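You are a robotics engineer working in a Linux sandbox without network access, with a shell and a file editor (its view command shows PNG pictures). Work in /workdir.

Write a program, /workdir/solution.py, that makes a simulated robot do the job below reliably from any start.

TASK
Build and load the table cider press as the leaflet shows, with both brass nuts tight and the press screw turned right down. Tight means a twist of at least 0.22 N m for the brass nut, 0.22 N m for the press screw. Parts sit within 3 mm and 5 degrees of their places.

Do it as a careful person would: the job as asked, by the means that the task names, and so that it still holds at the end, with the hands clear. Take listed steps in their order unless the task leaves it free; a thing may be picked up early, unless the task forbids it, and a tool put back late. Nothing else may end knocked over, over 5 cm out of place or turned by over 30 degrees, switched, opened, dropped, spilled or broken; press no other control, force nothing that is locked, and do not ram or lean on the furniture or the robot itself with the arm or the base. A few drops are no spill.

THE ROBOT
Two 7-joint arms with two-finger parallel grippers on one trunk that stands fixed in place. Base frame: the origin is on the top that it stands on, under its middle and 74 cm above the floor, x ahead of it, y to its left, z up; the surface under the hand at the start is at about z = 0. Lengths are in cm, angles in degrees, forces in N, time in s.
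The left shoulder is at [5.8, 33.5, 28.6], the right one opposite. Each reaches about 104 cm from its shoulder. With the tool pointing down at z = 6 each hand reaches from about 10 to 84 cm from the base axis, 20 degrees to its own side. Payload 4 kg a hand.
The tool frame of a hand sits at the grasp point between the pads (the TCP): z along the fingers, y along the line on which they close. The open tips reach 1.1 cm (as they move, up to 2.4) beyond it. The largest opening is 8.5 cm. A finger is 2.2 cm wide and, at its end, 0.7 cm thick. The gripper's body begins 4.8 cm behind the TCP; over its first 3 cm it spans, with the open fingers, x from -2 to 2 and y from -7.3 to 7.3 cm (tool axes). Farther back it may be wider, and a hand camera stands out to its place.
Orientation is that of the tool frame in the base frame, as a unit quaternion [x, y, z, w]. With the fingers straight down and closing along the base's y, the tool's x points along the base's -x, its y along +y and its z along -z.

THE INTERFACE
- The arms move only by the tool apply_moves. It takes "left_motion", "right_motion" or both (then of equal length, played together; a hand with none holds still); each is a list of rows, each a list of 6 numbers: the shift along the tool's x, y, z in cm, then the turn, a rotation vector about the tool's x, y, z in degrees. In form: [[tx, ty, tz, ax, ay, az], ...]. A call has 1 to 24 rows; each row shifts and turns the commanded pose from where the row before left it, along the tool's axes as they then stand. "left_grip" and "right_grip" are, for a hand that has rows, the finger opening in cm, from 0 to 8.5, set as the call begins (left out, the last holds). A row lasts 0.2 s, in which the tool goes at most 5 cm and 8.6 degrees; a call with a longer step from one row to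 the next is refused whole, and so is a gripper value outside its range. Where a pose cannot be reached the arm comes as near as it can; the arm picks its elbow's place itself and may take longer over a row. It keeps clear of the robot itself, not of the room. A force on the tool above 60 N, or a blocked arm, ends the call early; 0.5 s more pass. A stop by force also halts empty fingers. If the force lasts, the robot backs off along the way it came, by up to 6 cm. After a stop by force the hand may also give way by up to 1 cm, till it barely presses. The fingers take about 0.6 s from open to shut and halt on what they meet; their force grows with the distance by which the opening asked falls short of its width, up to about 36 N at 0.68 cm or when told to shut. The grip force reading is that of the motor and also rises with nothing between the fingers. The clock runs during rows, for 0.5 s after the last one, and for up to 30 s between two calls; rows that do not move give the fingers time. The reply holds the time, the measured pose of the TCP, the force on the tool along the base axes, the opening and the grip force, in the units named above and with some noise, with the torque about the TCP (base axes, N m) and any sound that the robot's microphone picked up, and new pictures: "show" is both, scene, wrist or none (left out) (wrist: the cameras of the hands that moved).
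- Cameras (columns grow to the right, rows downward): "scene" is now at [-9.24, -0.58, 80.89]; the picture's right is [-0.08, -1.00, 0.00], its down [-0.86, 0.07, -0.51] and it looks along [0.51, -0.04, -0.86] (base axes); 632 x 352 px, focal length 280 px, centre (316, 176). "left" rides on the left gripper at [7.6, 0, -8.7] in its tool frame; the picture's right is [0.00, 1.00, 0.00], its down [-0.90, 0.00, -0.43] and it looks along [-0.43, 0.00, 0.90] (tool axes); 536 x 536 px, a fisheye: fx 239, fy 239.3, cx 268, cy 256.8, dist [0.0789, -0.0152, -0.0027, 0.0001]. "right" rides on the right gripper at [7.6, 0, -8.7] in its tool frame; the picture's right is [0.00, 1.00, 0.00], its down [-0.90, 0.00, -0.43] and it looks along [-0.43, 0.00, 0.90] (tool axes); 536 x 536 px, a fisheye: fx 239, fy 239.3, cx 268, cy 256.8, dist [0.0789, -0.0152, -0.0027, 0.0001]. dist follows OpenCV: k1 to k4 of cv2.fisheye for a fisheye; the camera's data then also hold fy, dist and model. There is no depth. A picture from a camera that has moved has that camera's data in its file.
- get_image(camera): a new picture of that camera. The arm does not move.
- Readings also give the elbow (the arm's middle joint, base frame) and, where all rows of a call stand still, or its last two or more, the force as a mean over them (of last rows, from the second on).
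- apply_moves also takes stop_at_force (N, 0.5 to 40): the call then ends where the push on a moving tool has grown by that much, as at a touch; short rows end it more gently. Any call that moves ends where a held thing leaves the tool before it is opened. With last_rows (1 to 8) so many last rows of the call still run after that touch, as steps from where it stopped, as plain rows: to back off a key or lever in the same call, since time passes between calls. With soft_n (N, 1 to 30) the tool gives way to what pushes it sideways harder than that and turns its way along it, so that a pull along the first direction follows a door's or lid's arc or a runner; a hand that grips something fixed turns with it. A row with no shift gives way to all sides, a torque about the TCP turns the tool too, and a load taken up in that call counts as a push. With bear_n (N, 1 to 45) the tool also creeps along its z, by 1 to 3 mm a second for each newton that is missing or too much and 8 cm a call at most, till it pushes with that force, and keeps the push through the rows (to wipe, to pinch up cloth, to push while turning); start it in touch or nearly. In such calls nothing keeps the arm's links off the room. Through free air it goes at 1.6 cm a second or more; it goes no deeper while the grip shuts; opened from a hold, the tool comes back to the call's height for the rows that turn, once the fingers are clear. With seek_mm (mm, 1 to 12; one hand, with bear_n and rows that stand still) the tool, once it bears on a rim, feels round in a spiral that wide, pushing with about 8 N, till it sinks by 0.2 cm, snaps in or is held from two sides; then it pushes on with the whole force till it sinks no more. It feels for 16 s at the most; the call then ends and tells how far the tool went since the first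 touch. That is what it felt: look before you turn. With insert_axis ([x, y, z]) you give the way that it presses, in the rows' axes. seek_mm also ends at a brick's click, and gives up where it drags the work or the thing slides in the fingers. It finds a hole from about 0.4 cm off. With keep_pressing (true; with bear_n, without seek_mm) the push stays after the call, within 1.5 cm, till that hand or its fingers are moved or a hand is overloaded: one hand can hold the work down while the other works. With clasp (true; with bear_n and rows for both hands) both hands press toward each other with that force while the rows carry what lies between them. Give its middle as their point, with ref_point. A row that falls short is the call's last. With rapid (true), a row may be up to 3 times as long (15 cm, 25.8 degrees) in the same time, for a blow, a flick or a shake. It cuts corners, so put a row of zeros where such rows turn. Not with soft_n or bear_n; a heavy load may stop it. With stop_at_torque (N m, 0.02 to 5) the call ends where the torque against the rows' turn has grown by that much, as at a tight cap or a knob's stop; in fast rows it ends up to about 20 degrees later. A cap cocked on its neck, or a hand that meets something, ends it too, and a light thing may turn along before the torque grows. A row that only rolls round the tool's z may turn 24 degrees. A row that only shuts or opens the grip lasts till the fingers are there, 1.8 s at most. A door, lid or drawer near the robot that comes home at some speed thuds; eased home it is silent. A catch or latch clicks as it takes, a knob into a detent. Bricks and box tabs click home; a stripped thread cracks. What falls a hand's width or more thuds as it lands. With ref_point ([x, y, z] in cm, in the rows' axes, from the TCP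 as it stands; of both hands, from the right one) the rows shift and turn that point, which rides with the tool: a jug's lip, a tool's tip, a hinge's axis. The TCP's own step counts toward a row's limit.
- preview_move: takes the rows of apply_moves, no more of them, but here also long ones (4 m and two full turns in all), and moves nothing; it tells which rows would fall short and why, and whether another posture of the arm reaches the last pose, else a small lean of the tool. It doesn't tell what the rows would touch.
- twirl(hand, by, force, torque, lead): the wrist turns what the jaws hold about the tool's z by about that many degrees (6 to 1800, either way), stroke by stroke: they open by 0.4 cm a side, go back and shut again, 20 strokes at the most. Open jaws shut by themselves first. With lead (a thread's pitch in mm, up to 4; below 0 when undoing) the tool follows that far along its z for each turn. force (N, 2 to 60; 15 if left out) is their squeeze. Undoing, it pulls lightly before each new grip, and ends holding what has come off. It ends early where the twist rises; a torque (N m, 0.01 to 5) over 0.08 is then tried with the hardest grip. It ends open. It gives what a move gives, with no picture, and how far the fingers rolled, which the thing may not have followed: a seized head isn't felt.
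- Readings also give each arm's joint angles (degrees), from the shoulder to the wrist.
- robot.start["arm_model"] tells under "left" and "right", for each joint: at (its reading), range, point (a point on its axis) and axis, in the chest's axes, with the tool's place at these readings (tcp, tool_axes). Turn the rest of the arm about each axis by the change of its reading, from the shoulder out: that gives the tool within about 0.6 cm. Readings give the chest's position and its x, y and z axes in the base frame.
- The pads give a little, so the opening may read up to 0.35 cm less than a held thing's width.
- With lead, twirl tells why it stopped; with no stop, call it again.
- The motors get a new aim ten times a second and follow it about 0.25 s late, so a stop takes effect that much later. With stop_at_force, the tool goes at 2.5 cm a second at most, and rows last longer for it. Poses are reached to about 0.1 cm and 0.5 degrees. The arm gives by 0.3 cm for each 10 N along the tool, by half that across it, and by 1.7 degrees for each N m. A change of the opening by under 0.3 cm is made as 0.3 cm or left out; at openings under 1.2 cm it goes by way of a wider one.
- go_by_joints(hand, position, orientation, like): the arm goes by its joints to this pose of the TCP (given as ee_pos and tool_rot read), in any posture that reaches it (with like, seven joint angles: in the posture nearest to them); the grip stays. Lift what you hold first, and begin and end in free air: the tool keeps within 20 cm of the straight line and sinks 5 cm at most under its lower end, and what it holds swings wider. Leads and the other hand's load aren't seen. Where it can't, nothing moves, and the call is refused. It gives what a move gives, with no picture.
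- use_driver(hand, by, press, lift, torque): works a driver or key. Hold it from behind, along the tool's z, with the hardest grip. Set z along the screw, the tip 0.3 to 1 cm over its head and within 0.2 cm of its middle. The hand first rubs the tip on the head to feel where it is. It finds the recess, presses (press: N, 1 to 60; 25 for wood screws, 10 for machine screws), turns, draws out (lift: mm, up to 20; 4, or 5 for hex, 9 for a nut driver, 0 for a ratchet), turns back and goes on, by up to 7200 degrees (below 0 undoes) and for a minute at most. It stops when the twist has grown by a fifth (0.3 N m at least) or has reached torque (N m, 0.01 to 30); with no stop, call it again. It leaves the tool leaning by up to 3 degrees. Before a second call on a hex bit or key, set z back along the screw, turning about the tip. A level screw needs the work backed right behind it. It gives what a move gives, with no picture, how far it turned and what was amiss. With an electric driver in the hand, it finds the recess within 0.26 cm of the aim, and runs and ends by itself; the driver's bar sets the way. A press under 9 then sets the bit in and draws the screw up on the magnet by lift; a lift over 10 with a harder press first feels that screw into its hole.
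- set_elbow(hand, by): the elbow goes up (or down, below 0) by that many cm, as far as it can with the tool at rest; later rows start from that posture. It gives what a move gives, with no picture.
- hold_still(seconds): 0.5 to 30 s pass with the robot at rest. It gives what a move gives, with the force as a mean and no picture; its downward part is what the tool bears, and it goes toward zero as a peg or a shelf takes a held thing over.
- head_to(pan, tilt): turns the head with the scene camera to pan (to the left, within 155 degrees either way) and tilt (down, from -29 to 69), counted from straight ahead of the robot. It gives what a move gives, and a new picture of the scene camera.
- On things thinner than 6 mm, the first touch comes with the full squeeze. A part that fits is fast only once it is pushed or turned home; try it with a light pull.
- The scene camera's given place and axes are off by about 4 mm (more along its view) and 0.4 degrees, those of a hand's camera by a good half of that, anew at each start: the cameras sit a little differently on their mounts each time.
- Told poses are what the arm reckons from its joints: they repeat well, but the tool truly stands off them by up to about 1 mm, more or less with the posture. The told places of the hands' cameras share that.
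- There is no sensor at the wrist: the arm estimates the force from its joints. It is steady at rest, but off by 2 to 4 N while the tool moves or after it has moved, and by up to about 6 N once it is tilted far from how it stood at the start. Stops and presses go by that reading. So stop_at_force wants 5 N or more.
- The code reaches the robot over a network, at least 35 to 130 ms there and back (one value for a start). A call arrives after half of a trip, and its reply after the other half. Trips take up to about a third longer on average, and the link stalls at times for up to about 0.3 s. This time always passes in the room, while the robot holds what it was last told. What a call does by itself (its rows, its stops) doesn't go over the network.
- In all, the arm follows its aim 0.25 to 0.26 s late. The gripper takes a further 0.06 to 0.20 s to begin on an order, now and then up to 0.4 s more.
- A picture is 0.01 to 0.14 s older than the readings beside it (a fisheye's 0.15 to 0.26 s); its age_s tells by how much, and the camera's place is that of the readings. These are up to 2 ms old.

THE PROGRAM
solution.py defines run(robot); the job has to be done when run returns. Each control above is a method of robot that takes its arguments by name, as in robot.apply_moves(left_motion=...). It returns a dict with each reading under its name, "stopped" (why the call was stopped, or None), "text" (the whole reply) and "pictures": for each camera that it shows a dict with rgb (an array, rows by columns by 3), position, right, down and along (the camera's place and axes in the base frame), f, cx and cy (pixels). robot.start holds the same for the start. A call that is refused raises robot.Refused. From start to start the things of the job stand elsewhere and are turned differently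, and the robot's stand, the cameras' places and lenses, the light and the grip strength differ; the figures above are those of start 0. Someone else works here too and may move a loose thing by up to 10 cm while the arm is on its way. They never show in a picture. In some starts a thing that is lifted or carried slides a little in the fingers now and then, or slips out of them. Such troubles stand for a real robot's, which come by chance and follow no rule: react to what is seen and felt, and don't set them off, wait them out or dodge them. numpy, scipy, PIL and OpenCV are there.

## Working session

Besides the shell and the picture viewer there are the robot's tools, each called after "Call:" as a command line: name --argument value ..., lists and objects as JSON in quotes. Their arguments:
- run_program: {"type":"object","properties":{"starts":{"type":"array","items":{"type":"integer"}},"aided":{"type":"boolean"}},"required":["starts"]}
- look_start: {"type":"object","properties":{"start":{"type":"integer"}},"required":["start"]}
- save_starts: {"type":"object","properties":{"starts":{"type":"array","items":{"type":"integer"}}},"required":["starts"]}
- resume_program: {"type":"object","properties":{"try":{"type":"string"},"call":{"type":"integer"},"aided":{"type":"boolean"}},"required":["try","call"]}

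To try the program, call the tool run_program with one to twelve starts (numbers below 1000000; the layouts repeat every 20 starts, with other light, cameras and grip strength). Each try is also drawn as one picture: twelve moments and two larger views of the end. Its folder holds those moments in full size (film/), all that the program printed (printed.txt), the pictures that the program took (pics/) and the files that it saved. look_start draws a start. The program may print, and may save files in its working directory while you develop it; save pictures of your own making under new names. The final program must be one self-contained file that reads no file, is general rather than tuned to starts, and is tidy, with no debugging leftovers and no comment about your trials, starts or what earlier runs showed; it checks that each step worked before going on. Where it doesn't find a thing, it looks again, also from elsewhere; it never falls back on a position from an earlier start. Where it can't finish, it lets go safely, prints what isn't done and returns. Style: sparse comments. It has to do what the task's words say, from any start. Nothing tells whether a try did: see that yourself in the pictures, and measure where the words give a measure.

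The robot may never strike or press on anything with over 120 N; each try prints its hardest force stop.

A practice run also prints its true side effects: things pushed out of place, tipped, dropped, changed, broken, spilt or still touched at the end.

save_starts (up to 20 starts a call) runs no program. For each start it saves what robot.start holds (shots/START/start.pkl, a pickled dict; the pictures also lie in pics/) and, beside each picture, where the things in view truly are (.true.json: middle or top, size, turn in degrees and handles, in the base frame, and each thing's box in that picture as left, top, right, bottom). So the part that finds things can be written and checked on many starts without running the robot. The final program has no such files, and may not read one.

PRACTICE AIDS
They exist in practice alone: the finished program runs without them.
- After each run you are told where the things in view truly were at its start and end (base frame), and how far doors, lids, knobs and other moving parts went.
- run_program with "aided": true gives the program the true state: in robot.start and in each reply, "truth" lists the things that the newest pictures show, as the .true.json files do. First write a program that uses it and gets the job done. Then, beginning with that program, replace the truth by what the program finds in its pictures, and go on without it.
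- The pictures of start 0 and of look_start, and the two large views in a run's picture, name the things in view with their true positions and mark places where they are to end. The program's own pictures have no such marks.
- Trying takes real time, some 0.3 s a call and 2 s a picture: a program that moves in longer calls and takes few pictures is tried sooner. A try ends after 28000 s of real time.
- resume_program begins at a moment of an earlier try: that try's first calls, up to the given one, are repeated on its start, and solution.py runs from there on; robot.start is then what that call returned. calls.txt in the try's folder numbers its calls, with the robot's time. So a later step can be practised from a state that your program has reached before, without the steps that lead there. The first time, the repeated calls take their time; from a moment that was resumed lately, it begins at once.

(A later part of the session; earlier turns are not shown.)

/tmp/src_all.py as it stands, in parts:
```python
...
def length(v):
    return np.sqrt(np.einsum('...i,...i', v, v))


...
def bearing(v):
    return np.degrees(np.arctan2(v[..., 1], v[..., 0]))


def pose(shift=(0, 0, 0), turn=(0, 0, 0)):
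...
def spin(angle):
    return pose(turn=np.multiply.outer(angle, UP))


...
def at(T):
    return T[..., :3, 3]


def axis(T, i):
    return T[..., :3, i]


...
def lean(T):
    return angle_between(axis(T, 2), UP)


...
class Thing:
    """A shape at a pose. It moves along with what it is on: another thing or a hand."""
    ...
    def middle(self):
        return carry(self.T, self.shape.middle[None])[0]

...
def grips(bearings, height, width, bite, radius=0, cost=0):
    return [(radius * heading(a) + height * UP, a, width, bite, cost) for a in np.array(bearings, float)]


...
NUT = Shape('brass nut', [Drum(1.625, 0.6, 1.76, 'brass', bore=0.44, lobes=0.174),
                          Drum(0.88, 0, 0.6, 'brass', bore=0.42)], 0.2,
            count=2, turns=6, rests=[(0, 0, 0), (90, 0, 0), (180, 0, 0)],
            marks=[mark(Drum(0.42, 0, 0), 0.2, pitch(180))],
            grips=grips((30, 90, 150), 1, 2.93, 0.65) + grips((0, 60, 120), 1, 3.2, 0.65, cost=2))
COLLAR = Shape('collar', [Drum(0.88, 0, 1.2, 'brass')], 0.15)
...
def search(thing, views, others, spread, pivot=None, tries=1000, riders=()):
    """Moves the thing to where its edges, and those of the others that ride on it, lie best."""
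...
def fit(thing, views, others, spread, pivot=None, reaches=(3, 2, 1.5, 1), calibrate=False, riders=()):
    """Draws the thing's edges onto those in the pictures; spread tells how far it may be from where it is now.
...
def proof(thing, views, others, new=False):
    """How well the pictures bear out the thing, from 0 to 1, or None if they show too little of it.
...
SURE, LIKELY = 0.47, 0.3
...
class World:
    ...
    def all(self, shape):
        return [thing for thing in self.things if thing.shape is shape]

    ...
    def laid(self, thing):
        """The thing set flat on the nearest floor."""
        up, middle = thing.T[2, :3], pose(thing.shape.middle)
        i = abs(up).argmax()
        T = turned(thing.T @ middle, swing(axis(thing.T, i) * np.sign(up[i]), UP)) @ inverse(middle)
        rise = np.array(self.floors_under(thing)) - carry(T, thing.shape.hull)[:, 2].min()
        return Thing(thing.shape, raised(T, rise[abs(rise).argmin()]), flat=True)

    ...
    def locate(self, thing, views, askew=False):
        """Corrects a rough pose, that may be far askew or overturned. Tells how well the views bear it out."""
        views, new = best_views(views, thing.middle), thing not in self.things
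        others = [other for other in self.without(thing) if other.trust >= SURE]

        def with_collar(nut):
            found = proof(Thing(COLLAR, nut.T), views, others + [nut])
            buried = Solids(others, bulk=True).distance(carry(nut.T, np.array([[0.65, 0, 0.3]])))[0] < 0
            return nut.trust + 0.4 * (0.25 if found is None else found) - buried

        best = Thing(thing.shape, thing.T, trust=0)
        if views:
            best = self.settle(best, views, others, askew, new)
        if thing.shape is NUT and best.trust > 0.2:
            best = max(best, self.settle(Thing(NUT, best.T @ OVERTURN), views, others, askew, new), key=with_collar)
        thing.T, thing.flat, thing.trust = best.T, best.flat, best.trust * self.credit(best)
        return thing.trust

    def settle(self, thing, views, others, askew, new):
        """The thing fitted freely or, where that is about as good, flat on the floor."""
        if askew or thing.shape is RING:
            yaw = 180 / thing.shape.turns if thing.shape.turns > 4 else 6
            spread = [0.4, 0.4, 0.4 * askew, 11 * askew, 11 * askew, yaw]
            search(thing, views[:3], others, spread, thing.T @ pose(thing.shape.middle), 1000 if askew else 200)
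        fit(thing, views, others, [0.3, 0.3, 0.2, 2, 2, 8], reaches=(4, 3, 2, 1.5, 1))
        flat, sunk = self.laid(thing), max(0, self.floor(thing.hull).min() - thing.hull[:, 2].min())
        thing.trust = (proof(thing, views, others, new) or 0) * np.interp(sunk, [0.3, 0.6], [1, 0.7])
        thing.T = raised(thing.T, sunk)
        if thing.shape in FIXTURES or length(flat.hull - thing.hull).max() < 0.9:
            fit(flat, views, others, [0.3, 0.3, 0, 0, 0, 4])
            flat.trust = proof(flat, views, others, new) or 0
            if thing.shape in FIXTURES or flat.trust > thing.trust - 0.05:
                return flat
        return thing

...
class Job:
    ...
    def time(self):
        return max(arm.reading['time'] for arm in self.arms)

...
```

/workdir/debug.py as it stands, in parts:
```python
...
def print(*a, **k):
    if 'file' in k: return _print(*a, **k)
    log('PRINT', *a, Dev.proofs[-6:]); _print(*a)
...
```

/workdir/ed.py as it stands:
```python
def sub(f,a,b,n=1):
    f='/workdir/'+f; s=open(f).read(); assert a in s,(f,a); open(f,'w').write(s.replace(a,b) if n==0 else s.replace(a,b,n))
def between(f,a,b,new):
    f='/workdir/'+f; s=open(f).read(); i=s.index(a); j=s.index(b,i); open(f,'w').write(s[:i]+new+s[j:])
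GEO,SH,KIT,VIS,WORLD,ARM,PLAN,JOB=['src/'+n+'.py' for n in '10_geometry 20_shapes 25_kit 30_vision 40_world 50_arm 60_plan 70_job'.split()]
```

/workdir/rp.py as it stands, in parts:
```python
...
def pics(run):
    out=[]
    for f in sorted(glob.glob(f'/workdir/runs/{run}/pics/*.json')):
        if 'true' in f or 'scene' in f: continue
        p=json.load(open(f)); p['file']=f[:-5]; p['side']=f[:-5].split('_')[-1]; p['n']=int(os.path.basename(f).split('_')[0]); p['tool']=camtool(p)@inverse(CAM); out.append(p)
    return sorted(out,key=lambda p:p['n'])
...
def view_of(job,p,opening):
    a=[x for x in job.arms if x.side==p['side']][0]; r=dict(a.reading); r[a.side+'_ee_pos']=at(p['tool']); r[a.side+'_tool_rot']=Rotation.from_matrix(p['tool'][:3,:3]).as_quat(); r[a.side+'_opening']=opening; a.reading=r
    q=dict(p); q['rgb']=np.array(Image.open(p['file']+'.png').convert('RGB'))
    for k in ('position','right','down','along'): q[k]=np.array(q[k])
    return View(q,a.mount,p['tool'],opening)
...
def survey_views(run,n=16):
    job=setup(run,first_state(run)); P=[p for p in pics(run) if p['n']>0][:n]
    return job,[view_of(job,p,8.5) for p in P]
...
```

View /workdir/v/a.png

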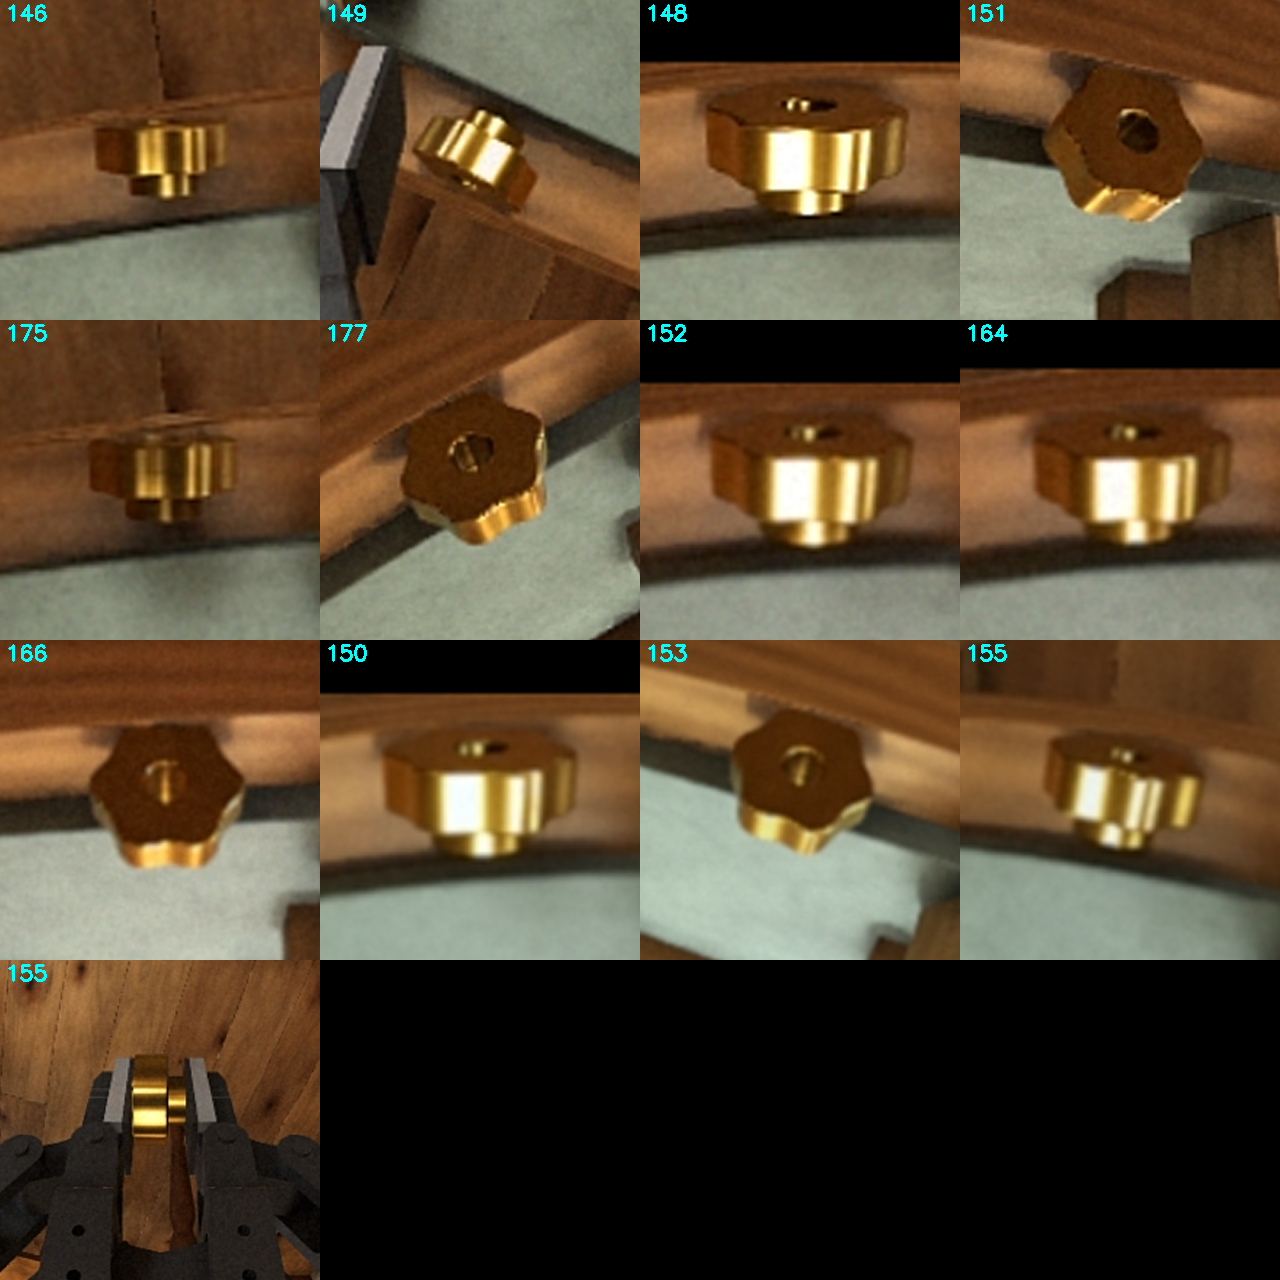

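```bash
cd /workdir; cat > e32.py <<'EOF'
from ed import *
sub(WORLD,"""            best = self.settle(best, views, others, askew, new)
""","""            best = self.settle(best, views, others, askew, new)
        if views and askew and thing.shape is NUT and best.trust < SURE + 0.1:
            best = max(best, self.settle(self.on_rim(thing, views, others), views, others, False, new), key=trust)
""")
sub(WORLD,"""    def settle(self, thing""","""    def on_rim(self, nut, views, others):
        \"\"\"The likeliest way in which a nut stands on its rim, about where it seems to be.\"\"\"
        ways = pose(nut.middle) @ spin(np.arange(0, 180, 30)) @ NUT.rests[1] @ pose(-NUT.middle)
        guesses = [self.laid(Thing(NUT, T)) for T in ways]
        for guess in guesses:
            search(guess, views[:3], others, [0.9, 0.9, 0, 0, 0, 17], None, 400)
            fit(guess, views, others, [0.2, 0.2, 0, 0, 0, 4])
        return max(guesses, key=lambda guess: proof(guess, views, others) or 0)

    def settle(self, thing""")
sub(KIT,"grips((0, 60, 120), 1, 3.2, 0.65, cost=2)","grips((0, 60, 120), 1, 3.35, 0.65, cost=2)")
EOF
python3 e32.py; cat > s9.py <<'EOF'
from rp import *
import dev,sys
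ims=[]
for run in sys.argv[1:]:
    P={p['n']:p for p in pics(run)}
    job,V=survey_views(run); W=job.world
    nut=min(W.all(NUT),key=lambda t:length(t.middle[:2]-[42.6,26.5])); T0=nut.T; W.things.remove(nut)
    def show(tag,views,T):
        t=Thing(NUT,T,trust=0); t0=time.time(); s=W.locate(t,views,askew=True)
        print(run,tag,round(s,2),t.middle,'lean',round(float(lean(t.T))),'axis',round(float(bearing(axis(t.T,2)))),'t',round(time.time()-t0,1)); return t
    print(run,'survey had',nut.middle,round(float(lean(T0))),round(nut.trust,2))
    t=show('survey',V,T0)
    ns=[n for n,p in P.items() if n>100 and length(at(p['tool'])[:2]-[42.6,26.5])<8 and at(p['tool'])[2]<20][:4]
    for n in ns:
        v=view_of(job,P[n],8.5 if at(P[n]['tool'])[2]>12 else 5)
        for k,T in enumerate((pose((43,26.86,0)),pose((42.5,26.43,1.76),(180,0,0)))): t=show(f'{n}.{k}',[v],T)
EOF
(OMP_NUM_THREADS=1 python3 s9.py 023_start86 023_start106 023_start66 > /tmp/a.txt &  OMP_NUM_THREADS=1 python3 s9.py 022_start86 022_start106 023_start26 > /tmp/b.txt; wait); cat /tmp/a.txt /tmp/b.txt
```

```text
023_start86 survey had [43.   26.86  0.88] 0 0.33
023_start86 survey 0.47 [42.57 26.3   1.49] lean 90 axis 39 t 1.9
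023_start86 146.0 0.63 [42.53 26.48  1.49] lean 90 axis 36 t 0.5
023_start86 146.1 0.61 [42.53 26.48  1.49] lean 90 axis 36 t 0.5
023_start86 149.0 0.57 [42.68 26.45  1.49] lean 90 axis 39 t 0.5
023_start86 149.1 0.57 [42.68 26.45  1.49] lean 90 axis 39 t 0.5
023_start106 survey had [42.56 26.51  0.89] 180 0.3
023_start106 survey 0.47 [42.74 26.4   1.49] lean 90 axis 40 t 1.8
023_start106 152.0 0.53 [42.93 27.56  1.49] lean 90 axis -51 t 0.5
023_start106 152.1 0.52 [42.77 26.42  1.49] lean 90 axis 39 t 0.5
023_start106 164.0 0.47 [42.81 26.42  1.49] lean 90 axis 38 t 0.5
023_start106 164.1 0.47 [42.81 26.42  1.49] lean 90 axis 38 t 0.5
023_start106 166.0 0.65 [42.81 26.48  1.49] lean 90 axis 42 t 0.6
023_start106 166.1 0.65 [42.82 26.47  1.49] lean 90 axis 42 t 0.5
023_start66 survey had [42.58 26.66  1.49] 90 0.45
023_start66 survey 0.49 [42.56 26.68  1.49] lean 90 axis 40 t 1.9
023_start66 150.0 0.49 [42.68 26.63  1.49] lean 90 axis 39 t 0.5
023_start66 150.1 0.51 [42.68 26.63  1.49] lean 90 axis 39 t 0.5
023_start66 153.0 0.66 [42.79 26.64  1.49] lean 90 axis 42 t 0.5
023_start66 153.1 0.66 [42.79 26.64  1.49] lean 90 axis 42 t 0.5
022_start86 survey had [42.52 26.43  0.89] 180 0.31
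022_start86 survey 0.49 [42.59 26.28  1.49] lean 90 axis 39 t 1.9
022_start86 148.0 0.54 [42.74 26.36  1.49] lean 90 axis 38 t 0.5
022_start86 148.1 0.54 [42.74 26.36  1.49] lean 90 axis 38 t 0.5
022_start86 151.0 0.64 [42.69 26.54  1.49] lean 90 axis 39 t 0.6
022_start86 151.1 0.64 [42.69 26.54  1.49] lean 90 axis 39 t 0.6
022_start86 175.0 0.52 [42.65 26.34  1.49] lean 90 axis 38 t 0.5
022_start86 175.1 0.52 [42.65 26.34  1.49] lean 90 axis 38 t 0.5
022_start86 177.0 0.73 [42.68 26.47  1.49] lean 90 axis 41 t 0.5
022_start86 177.1 0.74 [42.68 26.47  1.49] lean 90 axis 41 t 0.5
022_start106 survey had [42.77 26.37  1.56] 87 0.42
022_start106 survey 0.46 [42.71 26.4   1.49] lean 90 axis 42 t 1.9
022_start106 185.0 0.47 [42.79 26.41  1.49] lean 90 axis 39 t 0.5
022_start106 185.1 0.5 [42.79 26.4   1.49] lean 90 axis 39 t 0.5
022_start106 188.0 0.62 [42.8  26.43  1.49] lean 90 axis 41 t 0.5
022_start106 188.1 0.62 [42.8  26.43  1.49] lean 90 axis 41 t 0.5
023_start26 survey had [42.76 26.32  1.49] 90 0.47
023_start26 survey 0.51 [42.78 26.29  1.49] lean 90 axis 40 t 1.7
023_start26 150.0 0.48 [42.8  26.48  1.49] lean 90 axis 39 t 0.5
023_start26 150.1 0.48 [42.8  26.48  1.49] lean 90 axis 39 t 0.5
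023_start26 153.0 0.66 [42.84 26.58  1.49] lean 90 axis 41 t 0.5
023_start26 153.1 0.66 [42.84 26.58  1.49] lean 90 axis 41 t 0.5
023_start26 155.0 0.56 [42.82 26.46  1.49] lean 90 axis 39 t 0.5
023_start26 155.1 0.58 [42.81 26.46  1.49] lean 90 axis 39 t 0.5
023_start26 158.0 0.63 [42.84 26.52  1.49] lean 90 axis 41 t 0.5
023_start26 158.1 0.63 [42.84 26.52  1.49] lean 90 axis 41 t 0.5
```

```bash
cd /workdir; cat src/50_arm.py; cat src/70_job.py
```

```text
# ---------------------------------------------------------------- arms

STILL = np.zeros(6)
TOUCH = 6.5
CAMERA = np.array([7.6, 0, -8.7])


class Arm:
    """One arm with its hand. T is the tool's measured pose, and every move is reckoned from it."""

    def __init__(self, robot, side):
        self.robot, self.side, self.reading = robot, side, robot.start
        self.mount, self.load, self.width = np.zeros(6), None, 0
        model = robot.start['arm_model'][side]
        points = np.vstack([model['point'], model['tcp']]) + robot.start['chest position']
        axes, links = np.array(model['axis']), np.diff(points[[1, 3, 5, 7]], axis=0)
        self.shoulder = np.r_[points[0, :2], points[1, 2]]
        self.upper, self.fore, self.hand = length(links)
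        self.sense = np.sign(axes[6] @ links[2])
        self.park = self.upright(self.shoulder + [24, 20 * np.sign(self.shoulder[1]), 9], 0)

    @property
    def T(self):
        turn = Rotation.from_quat(self.reading[self.side + '_tool_rot']).as_rotvec(degrees=True)
        return pose(self.reading[self.side + '_ee_pos'], turn)

    @property
    def opening(self):
        return self.reading[self.side + '_opening']

    @property
    def roll(self):
        return self.sense * self.reading[self.side + '_joint angles'][6]

    @property
    def holding(self):
        return self.load is not None and self.opening > self.width - 0.55

    def posture(self, T):
        """Joint angles with the elbow on top, and how far (cm) the pose lies inside the arm's reach."""
        z = axis(T, 2)
        span = at(T) - self.hand * z - self.shoulder
        far, out = length(span), heading(bearing(span))
        reach = np.clip(far, self.upper - self.fore + 0.1, self.upper + self.fore - 0.1)
        bend = np.arccos((reach ** 2 - self.upper ** 2 - self.fore ** 2) / (2 * self.upper * self.fore))
        rise = np.radians(angle_between(span, UP)) - np.arcsin(self.fore * np.sin(bend) / reach)
        fore = np.sin(rise + bend)[..., None] * out + np.cos(rise + bend)[..., None] * UP
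        hinge, wrist = np.cross(UP, out), unit(np.cross(fore, z))

        def round_about(a, b, c):
            return np.degrees(np.arctan2((np.cross(a, b) * c).sum(-1), (a * b).sum(-1)))

        q = np.stack([bearing(span), np.degrees(rise), 0 * far, np.degrees(bend), round_about(hinge, wrist, fore),
                      angle_between(fore, z), round_about(-wrist, axis(T, 1), z)], -1)
        by_mast = self.shoulder + out * np.clip(-out @ self.shoulder, 0, length(span * FLAT))[..., None]
        room = np.min([far - 25.5, self.upper + self.fore - 1.2 - far, length(span * FLAT) - 12,
                       (112 - q[..., 5]) / 4, (q[..., 5] - 10) / 4, (135 - abs(q[..., 4])) / 4,
                       (112 - abs(q[..., 0])) / 4, length(by_mast * FLAT) - 9.5], 0)
        return q, room

    def effort(self, T, rise=0):
        """What it costs to work at these poses and so far above them, and the last joint's angle there."""
        (q, room), (higher, room_above) = self.posture(T), self.posture(raised(T, rise))
        room, roll = np.minimum(room, room_above), np.maximum(abs(q[..., 6]), abs(higher[..., 6]))
        tilt = 180 - lean(T)
        cost = 0.04 * tilt + 0.3 * (4 - room).clip(0) + 0.03 * (roll - 125).clip(0)
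        return np.where((room > 0) & (roll < 155) & (tilt < 56), cost, np.inf), q[..., 6]

    def upright(self, place, roll):
        """The tool pointing down at a place, with the last joint at an angle."""
        return down(place, self.posture(down(place, 0))[0][6] - roll)

    def inward(self, T):
        """The level direction in which the wrist comes to the middle of its reach."""
        span = (at(T) - self.hand * axis(T, 2) - self.shoulder) * FLAT
        return unit(span) * np.sign(42 - length(span))[..., None]

    def sweep(self, places, goal):
        """Poses along a line of places; the tool turns between the second and the last but one of them, the
        way round that keeps the last joint off its stops."""
        start = self.T
        leans = [swing(-UP, axis(T, 2)) for T in (start, goal)]
        yaws = [bearing(axis(turned(T, -s), 0)) for T, s in zip((start, goal), leans)]
        q0, q1 = self.posture(start)[0], self.posture(goal)[0]
        q0[6] = self.roll + wrap(q0[6] - self.roll)
        expected = (q1 - q0)[0] - (q1 - q0)[6]
        yaw = expected + wrap(yaws[1] - yaws[0] - expected)
        places = np.array(places)
        gaps = length(np.diff(places, axis=0))
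        share = np.r_[0, gaps[1:-1] + 1e-3, 0]
        share /= share.sum()
        cost = np.maximum(gaps, share * (abs(yaw) + length(leans[1] - leans[0])) / 4) + 1e-6
        knots = np.r_[0, np.cumsum(cost)]
        s = np.unique(np.r_[np.linspace(0, knots[-1], int(knots[-1] / 1.5) + 2), knots])
        part = np.interp(s, knots, np.r_[0, np.cumsum(share)])
        line = np.stack([np.interp(s, knots, c) for c in places.T], -1)
        path = turned(down(line, yaws[0] + part * yaw), leans[0] + part[:, None] * (leans[1] - leans[0]))
        rolls = np.unwrap(np.r_[q0[6], self.posture(path)[0][:, 6]], period=360)[1:]
        limit = max(160, abs(rolls[0]))
        return path @ spin(rolls.clip(-limit, limit) - rolls)

    def call(self, control, **options):
        self.reading = getattr(self.robot, control)(**options)
        if self.load and not self.holding:
            raise Trouble(f'the {self.load.shape.name} slipped out', self.load.middle)
        return self.reading['stopped']

    def send(self, rows, grip=None, **options):
        options[self.side + '_motion'] = np.array(rows, float).tolist()
        if grip is not None:
            options[self.side + '_grip'] = float(np.clip(grip, 0, 8.5))
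        return self.call('apply_moves', **options)

    def follow(self, path, step, grip=None, **options):
        """Runs along the poses for as long as the arm keeps to them, slower at the ends and round corners.
        Tells why, if it was stopped on the way."""
        steps = inverse(path[:-1]) @ path[1:]
        turns, shifts = turn_of(steps), length(at(steps))
        spans = np.maximum(shifts / step, length(turns) / 8.2) + 1e-9
        knots = np.r_[0, np.cumsum(spans)]
        if step > 1:
            ways, kept = np.diff(at(path), axis=0), shifts > 0.01
            bends = knots[1:][kept][:-1][angle_between(ways[kept][:-1], ways[kept][1:]) > 30]
            away = abs(knots[1:] - spans / 2 - np.r_[0, bends, knots[-1]][:, None]).min(0)
            knots = np.r_[0, np.cumsum(spans / np.minimum(0.3 + 0.6 * away, 1))]
        s = np.linspace(0, knots[-1], int(knots[-1]) + 2)
        i = np.minimum(np.searchsorted(knots, s, 'right') - 1, len(steps) - 1)
        part = ((s - knots[i]) / (knots[i + 1] - knots[i]))[:, None]
        poses = path[i] @ pose(at(steps)[i] * part, turns[i] * part)
        steps = inverse(poses[:-1]) @ poses[1:]
        rows = np.hstack([at(steps), turn_of(steps)])
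        for done in range(0, len(rows), 24):
            if done and self.off(poses[done]) > 1.5:
                break
            stopped = self.send(rows[done:done + 24], grip, **options)
            if stopped:
                return stopped
        return None

    def line(self, goal, step=3, **options):
        return self.follow(between(self.T, goal), step, **options)

    def feel(self, goal, step):
        """Goes to the goal unless something is in the way; a stop counts once it comes twice at one place."""
        for _ in range(4):
            before = at(self.T)
            if not self.line(goal, step, stop_at_force=TOUCH):
                return True
            if length(at(self.T) - before) < 0.12 or length(at(self.T) - at(goal)) < 0.3:
                break
            step = min(step, 0.2)
        return False

    def off(self, goal):
        error = inverse(goal) @ self.T
        return max(length(at(error)), length(turn_of(error)) / 5)

    def grip(self, opening):
        self.send([STILL], opening)

    def look(self):
        self.send([STILL] * 2, show='wrist')
        return View(self.reading['pictures'][self.side], self.mount, self.T, self.opening)

    def mind_elbow(self):
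        q = self.posture(self.T)[0]
        wanted = self.shoulder + self.upper * axis(spin(q[0]) @ pitch(q[1]), 2)
        if length(wanted - self.reading[self.side + '_elbow']) > 7:
            self.call('set_elbow', hand=self.side, by=20)

    def spheres(self, opening):
        """The hand and what it holds."""
        hand = hand_spheres(opening, min(opening, self.opening))
        if not self.load:
            return hand
        return np.vstack([hand, np.insert(carry(self.load.local, self.load.shape.hull), 3, 0, 1)])


# ---------------------------------------------------------------- the job

PATIENCE = 1600  # seconds after which a step is not tried again
NUDGED = [0.6, 0.6, 0, 0, 0, 2]  # how far a touch may shift and turn the base


class Job:
    def __init__(self, robot):
        self.robot, self.arms = robot, [Arm(robot, side) for side in ('right', 'left')]
        self.world = World([arm.shoulder for arm in self.arms])
        self.planner = Planner(self.world, self.arms)
        self.arm, self.stood, self.unsure, self.tight = self.arms[1], None, [], []
        self.faults = Trouble, robot.Refused, ValueError, IndexError

    @property
    def time(self):
        return max(arm.reading['time'] for arm in self.arms)

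    def build(self):
        self.insist(self.survey)
        for step in STEPS:
            self.insist(self.carry_out, step)

    def carry_out(self, step):
        while self.planner.seats(step):
            self.bring(step)
        if step.shape is STAVE:
            self.true_up()
        for thing in self.world.seated(step.shape):
            if step.shape in THREADS and thing not in self.tight:
                self.tighten(thing)

    def insist(self, action, *what):
        began = self.time
        for tries_left in reversed(range(25)):
            try:
                self.recover()
                return action(*what)
            except self.faults as trouble:
                if not tries_left or self.time > began + PATIENCE:
                    raise
                print('Trying again:', trouble)
                if getattr(trouble, 'place', None) is not None:
                    self.unsure.append(trouble.place)

    def recover(self):
        """Frees the hand and looks at the places where something went wrong."""
        arm = self.arm
        if arm.load and not arm.holding:
            self.world.things.remove(arm.load)
            arm.load = None
        if arm.load:
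            held = Grasp(arm.load, arm.load.local, arm.width)
            plan = self.planner.best([held], self.planner.spots(arm.load, self.stood), [arm], arm)
            if not plan:
                raise Trouble(f'no room to set the {arm.load.shape.name} down')
            self.place(plan.seat)
        while self.unsure:
            place = self.unsure[0] * FLAT
            views = self.look_over(place + 9 * heading(np.arange(4) * 90 + self.arm.roll), 31)
            self.world.review(views, (place[:2], 22))
            self.unsure = [other for other in self.unsure if length(other * FLAT - place) > 8]

    def finish(self):
        """Sets down what the hand holds, takes the arms away and tells what is not done."""
        self.unsure = []
        try:
            self.insist(self.use, None)
        except self.faults:
            arm, held = self.arm, self.arm.holding
            arm.load = None
            if held:
                arm.feel(raised(arm.T, 1 - at(arm.T)[2]), 0.3)
                arm.grip(arm.opening + 2)
            arm.line(raised(arm.T, 12))
        for step in STEPS:
            parts = self.world.seated(step.shape)
            if len(parts) < step.shape.count:
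                print(f'Not done: {step.shape.name}, {len(parts)} of {step.shape.count} in place')
            elif step.shape in THREADS and any(part not in self.tight for part in parts):
                print(f'Not done: {step.shape.name} not tight')

    # ------------------------------------------------------------ getting about

    def use(self, arm):
        for other in sorted(self.arms, key=lambda other: other is not self.arm):
            if other is not arm and other.off(other.park) > 5:
                self.arm = other
                self.travel(other.park)
        self.arm = arm or self.arm

    def travel(self, goal, opening=None):
        arm = self.arm
        for _ in range(3):
            path = self.planner.route(arm, goal, max(opening or 0, arm.opening))
            if arm.follow(path, 3.3 if arm.load else 4.5, opening):
                raise Trouble('the hand met something on its way', at(arm.T))
            arm.mind_elbow()
            if arm.off(goal) < 0.8:
                return
        self.planner.failed.append(goal)
        raise Trouble('the hand falls short of a pose')

    def look_from(self, goal, opening=None):
        self.travel(goal, opening)
        return self.arm.look()

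    def look_over(self, places, height):
        views, arms = [], sorted(self.arms, key=lambda arm: arm is not self.arm)
        costs = np.array([[self.planner.outlook(arm, place, height)[1] for arm in arms] for place in places]) + [0, 1]
        for i, arm in enumerate(arms):
            own = list(places[(costs.argmin(1) == i) & np.isfinite(costs[:, i])])
            while own:
                self.use(arm)
                own.sort(key=lambda place: -length(place - at(arm.T)))
                views.append(self.look_from(self.planner.outlook(arm, own.pop(), height)[0]))
        return views

    # ------------------------------------------------------------ finding things

    def survey(self):
        world = self.world
        world.things = [thing for thing in world.things if thing.shape in (TABLE, MAST, COLUMN)]
        early = [View(picture) for picture in self.robot.start['pictures'].values()]
        if self.arm.reading is self.robot.start:
            world.find(BASE, early, WORKSPACE)
        if not world.all(BASE):
            world.find(BASE, self.look_over(mesh((30, 48, 66), (-24, 0, 24), [0]), 40), WORKSPACE)
        if not world.all(BASE):
            raise Trouble('the press base is not to be seen')
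        *others, base = sorted(world.all(BASE), key=trust)
        world.things = world.without(*others)
        views = [view for arm in self.arms for view in self.calibrate(arm, base)]
        world.find_mat(views + early, WORKSPACE)
        places = np.vstack([mesh((-38, -21, 21, 38), (-9, 9), [0]), mesh((-10, 10), [21], [0])])
        views += self.look_over(carry(world.all(MAT)[0].T, places), 38)
        world.find_mat(views, WORKSPACE)
        world.fence_leaflet(views, WORKSPACE)
        for shape in RING, HOOP, BAG, PLATE, BEAM, RACK, STAVE, HOLDER, NUT, WASHER, SCREW:
            world.find(shape, views, WORKSPACE)
        self.planner.unseen = []

    def calibrate(self, arm, base):
< truncated lines 325-363 >
...rust >= SURE and length(other.middle - place) < 14:
                score = world.refit(other, views)
                if score is not None and score < 0.15:
                    world.things.remove(other)
                    raise Trouble(f'a {other.shape.name} has moved', other.middle)

    # ------------------------------------------------------------ moving parts

    def bring(self, step):
        for _ in range(3):
            if all(thing.trust < LIKELY for thing in self.world.loose(step.shape)):
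                self.seek(step.shape)
            plan = self.planner.fetch(step, self.world.loose(step.shape), self.arms, self.arm)
            if not plan:
                self.free(step)
                raise Trouble(f'no way to take the {step.shape.name} where it was')
            seat = self.pick(step, plan)
            self.place(seat)
            if seat.on:
                return
        raise Trouble(f'the {step.shape.name} cannot be held in a way that fits')

    def free(self, step):
        """Pushes a part that the jaws cannot get at into the open or, failing that, looks everything over again."""
        strokes = [self.planner.shove(step, thing) for thing in self.world.loose(step.shape) if thing.trust >= SURE]
        if not any(strokes):
            return self.seek(step.shape)
        _, arm, thing, start, end = min(filter(None, strokes), key=first)
        self.planner.failed.append(start)
        self.use(arm)
        self.travel(raised(start, HOVER), 0)
        self.unsure.append(thing.middle + (at(end) - at(start)) / 2)
        if arm.feel(start, 0.3):
            arm.feel(end, 0.4)
            arm.line(moved(arm.T, unit(at(start) - at(end))), 1)
        arm.line(raised(arm.T, HOVER), 2)

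    def approach(self, step, plan):
        """Brings the open hand over the part, and plans again with what it sees there."""
        arm, thing, planner, views = plan.arm, plan.grasp.thing, self.planner, []
        self.use(arm)
        above = planner.peek(arm, plan.grasp)
        if above is not None:
            views.append(self.look_from(above))
            self.confirm(thing, views)
            plan = planner.fetch(step, [thing], [arm], arm)
            if not plan:
                raise Trouble(f'the {thing.shape.name} is hard to get at', thing.middle)
        opening = planner.jaws(plan.grasp, thing.T, planner.obstacles(arm, thing))[1]
        views.append(self.look_from(raised(plan.grasp.tool(), HOVER), opening))
        self.confirm(thing, views)
        if arm.off(plan.grasp.tool()) > HOVER + 3:
            raise Trouble(f'the {thing.shape.name} lies otherwise than it seemed to')
        if np.isinf(planner.jaws(plan.grasp, thing.T, planner.obstacles(arm, thing), slack=0.15)[0]):
            raise Trouble(f'no room for the fingers at the {thing.shape.name}')
        return plan

    def seize(self, grasp):
        """Comes down on a part and shuts the jaws. Tells whether they have it; if not, they are open again."""
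        arm, goal, opening = self.arm, grasp.tool(), self.arm.opening
        if arm.feel(raised(goal, 1.2), 0.5):
            arm.feel(goal, 0.3)
        if arm.off(goal) > 0.35:
            raise Trouble(f'the fingers do not get down to the {grasp.thing.shape.name}', grasp.thing.middle)
        arm.grip(0)
        missed = abs(arm.opening - grasp.width) > 0.45
        if missed:
            arm.grip(opening)
        return not missed

    def pick(self, step, plan):
        """Takes the part, and tells which seat the grasp is meant for."""
        arm, thing = plan.arm, plan.grasp.thing
        try:
            plan = self.approach(step, plan)
            if not self.seize(plan.grasp):
                self.world.strike(thing)
                raise Trouble(f'the jaws miss the {thing.shape.name}', thing.middle)
        except Trouble:
            self.planner.failed.append(plan.grasp.tool())
            thing.trust *= 0.75
            raise
        error = inverse(arm.T) @ plan.grasp.tool()
        self.stood, arm.load, arm.width = thing.T, thing, plan.grasp.width
        thing.on, thing.trust, thing.flat = arm, 1, False
        thing.local = pose(at(error) * [1, 0, 1], turn_of(error) * [0, 1, 0]) @ plan.grasp.hold
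        arm.line(raised(arm.T, 4.5), 1.5)
        return plan.seat

    def check_hold(self, view, shaken):
        """The hold is taken to be as it was, unless the picture clearly shows that the part has slid or turned.
        A part that is held far from its middle is measured anyway."""
        arm, load = self.arm, self.arm.load
        others, pivot = self.world.without(load), arm.T @ pose((finger_tip(arm.width) - 0.8) * UP)

        def merit(T):
            guess = Thing(load.shape, T)
            fit(guess, [view], others, [0.08, 0.05, 0.08, 0.3, 0.5, 0.3], pivot, CLOSE[2:])
            return proof(guess, [view], others) or 0

        then, across = -load.T[:3, :3] @ self.stood[2, :3], axis(arm.T, 1)
        ways = np.linspace(-UP, then, 1 + int(angle_between(-UP, then) / 20))
        ways = unit(ways - np.outer(ways @ across, across))
        slid = [moved(load.T, way * slide) for way in ways for slide in (0.3, 0.55, 0.8, 1.1)]
        guesses = [(max(merit(load.T), 0.25) + 0.2, load.T)] + [(merit(T), T) for T in slid]
        for swing_by in (12, 50) * bool(shaken or max(guesses, key=first)[0] < 0.5):
            guess = Thing(load.shape, load.T)
            search(guess, [view], others, [0.5, 0.05, 0.8, 2, swing_by, 2], pivot, 1500)
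            fit(guess, [view], others, [0.1, 0.05, 0.1, 1, 2, 1], pivot)
            guesses.append((merit(guess.T) - 0.1, guess.T))
        load.T = max(guesses, key=first)[1]
        if length((load.middle - at(pivot)) * FLAT) > 5:
            guess = Thing(load.shape, load.T)
            search(guess, [view], others, [0.1, 0.05, 0.1, 2, 2, 3.5], pivot)
            fit(guess, [view], others, [0.05, 0.03, 0.05, 1, 1, 2], pivot)
            if (proof(guess, [view], others) or 0) > SURE:
                load.T = guess.T

    def sight(self, seat, shaken=False):
        """Finds, in one picture, how the part sits in the fingers and where its seat is.
        Tells how wide and how far above the seat the fingers are to let go."""
        arm, thing = self.arm, self.arm.load
        arm.mind_elbow()
        view = arm.look()
        self.check_hold(view, shaken)
        if seat.on:
            before, others = seat.on.T, self.world.without(seat.on)
            if seat.on.shape is RING:
                self.world.follow_ring([view])
            fit(seat.on, [view], others, [0.15, 0.15, 0.15, 0, 0, 1], reaches=CLOSE[1:])
            found = proof(seat.on, [view], others)
            if seat.on.shape is BASE and found is not None and found < SURE:
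                found = self.world.track(seat.on, [view], NUDGED)
            seat.on.T = raised(seat.on.T, (at(before) - at(seat.on.T))[2])
            if found is not None and found < 0.2:
                seat.on.T = before
                raise Trouble('the press is not where it was', seat.middle)
        held = Grasp(thing, thing.local, arm.width)
        cost, opening, drop = self.planner.jaws(held, seat.T, self.planner.obstacles(arm), seat.drop, 0.25)
        if np.isinf(cost + arm.effort(held.tool(seat.T))[0]):
            raise Trouble(f'the {thing.shape.name} has shifted in the fingers')
        return opening, drop

    def place(self, seat):
        arm, thing = self.arm, self.arm.load

        def goal(rise):
            return raised(seat.T @ inverse(thing.local), rise)

        def height():
            return (thing.middle - seat.middle)[2]

        self.travel(goal(seat.above))
        for attempt in range(4):
            opening, drop = self.sight(seat, attempt > 0)
            if attempt == 0:
                arm.line(goal(height()), 2)
                if arm.feel(goal(seat.entry + 1), 0.5):
                    opening, drop = self.sight(seat)
            for rise in seat.entry + np.array([0.6, 0.3]):
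                if height() > rise + 0.1:
                    arm.feel(goal(rise), 0.3)
            arm.feel(goal(drop or -0.15), 0.25)
            for spiral, caught in (1.5, drop + 0.3), (4, max(drop + 0.3, seat.entry - 0.5)):
                if attempt and seat.entry and height() > caught:
                    arm.send([STILL] * 4, bear_n=8, seek_mm=spiral, insert_axis=(-arm.T[2, :3]).tolist())
                    arm.feel(raised(arm.T, (drop or -0.15) - height()), 0.25)
            guided = attempt and thing.shape is not NUT and height() < 0.6 * seat.entry
            if height() < drop + 0.3 or guided or not seat.entry:
                return self.release(seat, opening)
            if height() > seat.entry - 0.3:
                thing.T = raised(thing.T, seat.entry - height())
            arm.line(raised(arm.T, seat.entry + 0.9 - height()), 1)
        raise Trouble(f'the {thing.shape.name} does not go in', seat.middle)

    def release(self, seat, opening):
        """Lets go, and checks that the part has stayed at its seat."""
        arm, thing, world = self.arm, self.arm.load, self.world
        arm.load = None
        thing.attach(seat.on)
        thing.T, thing.flat = seat.T, True
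        arm.grip(opening)
        arm.line(raised(arm.T, HOVER), 2)
        views, others = [arm.look()], world.without(thing)
        for second in False, True:
            if second:
                views += self.look_over(thing.middle * FLAT + 7 * heading(np.array([45, 225])), at(seat.T)[2] + 24)
            seen = Thing(thing.shape, seat.T)
            fit(seen, views, others, [0.15, 0.15, 0.15 if second else 0.02, 1.5, 1.5, 3], seat.T, CLOSE[1:])
            miss = inverse(seat.T) @ seen.T
            if (proof(seen, views, others) or 0) > LIKELY and length(at(miss)) < 0.21 and lean(miss) < 4:
                thing.T = seen.T if thing.shape is STAVE else turned(moved(seat.T, (seen.middle - seat.middle) * FLAT),
                                                                     turn_of(seen.T @ inverse(seat.T)) * UP)
                return
        if thing.shape is NUT:
            self.gauge(thing, views)
        world.things.remove(thing)
        thing.attach(None)
        if world.locate(thing, views, askew=True) > LIKELY:
            world.things.append(thing)
        raise Trouble(f'the {thing.shape.name} is not in its place', None if thing in world.things else seat.middle)

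    def true_up(self):
        """Draws the foot ring back into line by its staves, as long as one of its slots is well out of place."""
        world, planner, (base,), (ring,) = self.world, self.planner, self.world.all(BASE), self.world.all(RING)
        for strokes_left in reversed(range(7)):
            views = self.look_over(carry(base.T, mesh([0], (-5, 5), [0])), 32)
            world.track(base, views, NUDGED)
            world.follow_ring(views, 3)
            ring.T = raised(ring.T, (at(base.T @ STEPS[0].places[0]) - at(ring.T))[2])
            errors = {stave: (nearest(at(base.T @ SLOTS), stave.middle) - nearest(at(ring.T @ SLOTS), stave.middle))
                      * FLAT for stave in world.seated(STAVE)}
            staves = sorted(errors, key=lambda stave: -length(errors[stave]))
            if length(errors[staves[0]]) < (0.18 if strokes_left > 2 else 0.26):
                return
            plans = (planner.best(list(planner.grasps(stave)), [Seat(STAVE, stave.T)], self.arms, self.arm)
                     for stave in staves if not by_post(stave, base))
            plan = next(filter(None, plans), None)
            if plan and strokes_left:
                self.drag(plan, errors[plan.grasp.thing])
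        print('Not done: foot ring, out of line')

    def drag(self, plan, by):
        """Moves the foot ring by a stave that stands in it."""
        arm, stave = plan.arm, plan.grasp.thing
        opening = self.planner.jaws(plan.grasp, stave.T, self.planner.obstacles(arm, stave))[1]
        self.use(arm)
        self.travel(raised(plan.grasp.tool(), HOVER), opening)
        if self.seize(plan.grasp):
            arm.feel(moved(plan.grasp.tool(), by + SLOT_PLAY * unit(by)), 0.15)
            arm.grip(opening)
            stave.on.T = moved(stave.on.T, by / 2)
        arm.line(raised(arm.T, HOVER), 2)

    # ------------------------------------------------------------ threads

    def gauge(self, thing, views):
        """Finds how high a threaded part stands, and tells whether the views show it.
        Only a nut that is upside down gets lower than its thread allows."""
        before, (base,) = thing.T, self.world.all(BASE)
        if self.world.track(thing, views, [0.8, 0.8, 1.3, 0, 0, 30]) < LIKELY:
            thing.T = before
            return False
        if thing.shape is NUT and (at(thing.T) - at(base.T))[2] < THREADS[NUT][1] - 0.3:
            thing.attach(None)
            thing.T = thing.T @ OVERTURN
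            raise Trouble('a brass nut is upside down')
        return True

    def tighten(self, thing):
        lead, home = THREADS[thing.shape]
        point, _, width, bite, _ = thing.shape.grips[0]
        world, base = self.world, self.world.all(BASE)[0]

        def over(arm, roll, rise):
            return arm.upright(at(thing.T) + (point[2] + finger_tip(width) - bite + rise) * UP, roll)

        def measure(rolls):
            views = [self.look_from(over(arm, roll, 4), width + 1.8) for roll in rolls]
            if not self.gauge(thing, views):
                raise Trouble(f'the {thing.shape.name} is not to be seen', thing.middle)
            seen = thing.T
            world.refit(base, views, CLOSE)
            thing.T = seen

        arm = min(self.arms, key=lambda arm: arm.effort(over(arm, 0, 0), HOVER)[0] + (arm is not self.arm))
        self.use(arm)
        measure((90, -90))
        goal = over(arm, 0, 0)
        goal = turned(goal, UP * wrap(bearing(axis(thing.T, 0)) - bearing(axis(goal, 0)), 60))
        self.travel(raised(goal, 2.5))
        try:
            if not (arm.feel(raised(goal, 1), 0.4) and arm.feel(goal, 0.25)):
                raise Trouble(f'the fingers do not get down to the {thing.shape.name}')
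            stops = []
            while len(stops) < 7 and sum(map(bool, stops)) < 2:
                stops.append(arm.call('twirl', hand=arm.side, by=720, lead=lead, torque=TORQUE) or '')
                if length((at(arm.T) - at(goal)) * FLAT) > 0.6:
                    raise Trouble(f'the hand has strayed from the {thing.shape.name}', thing.middle)
        finally:
            arm.grip(width + 1.8)
            arm.line(raised(arm.T, 4), 2)
        measure((-90, 90))
        if 'torque asked for' not in stops[-1] or (at(thing.T) - at(base.T))[2] > home + 0.3:
            raise Trouble(f'the {thing.shape.name} is not down and tight')
        self.tight.append(thing)


def run(robot):
    job = Job(robot)
    try:
        job.build()
    except job.faults as trouble:
        print('Stopping:', trouble)
    finally:
        job.finish()
```

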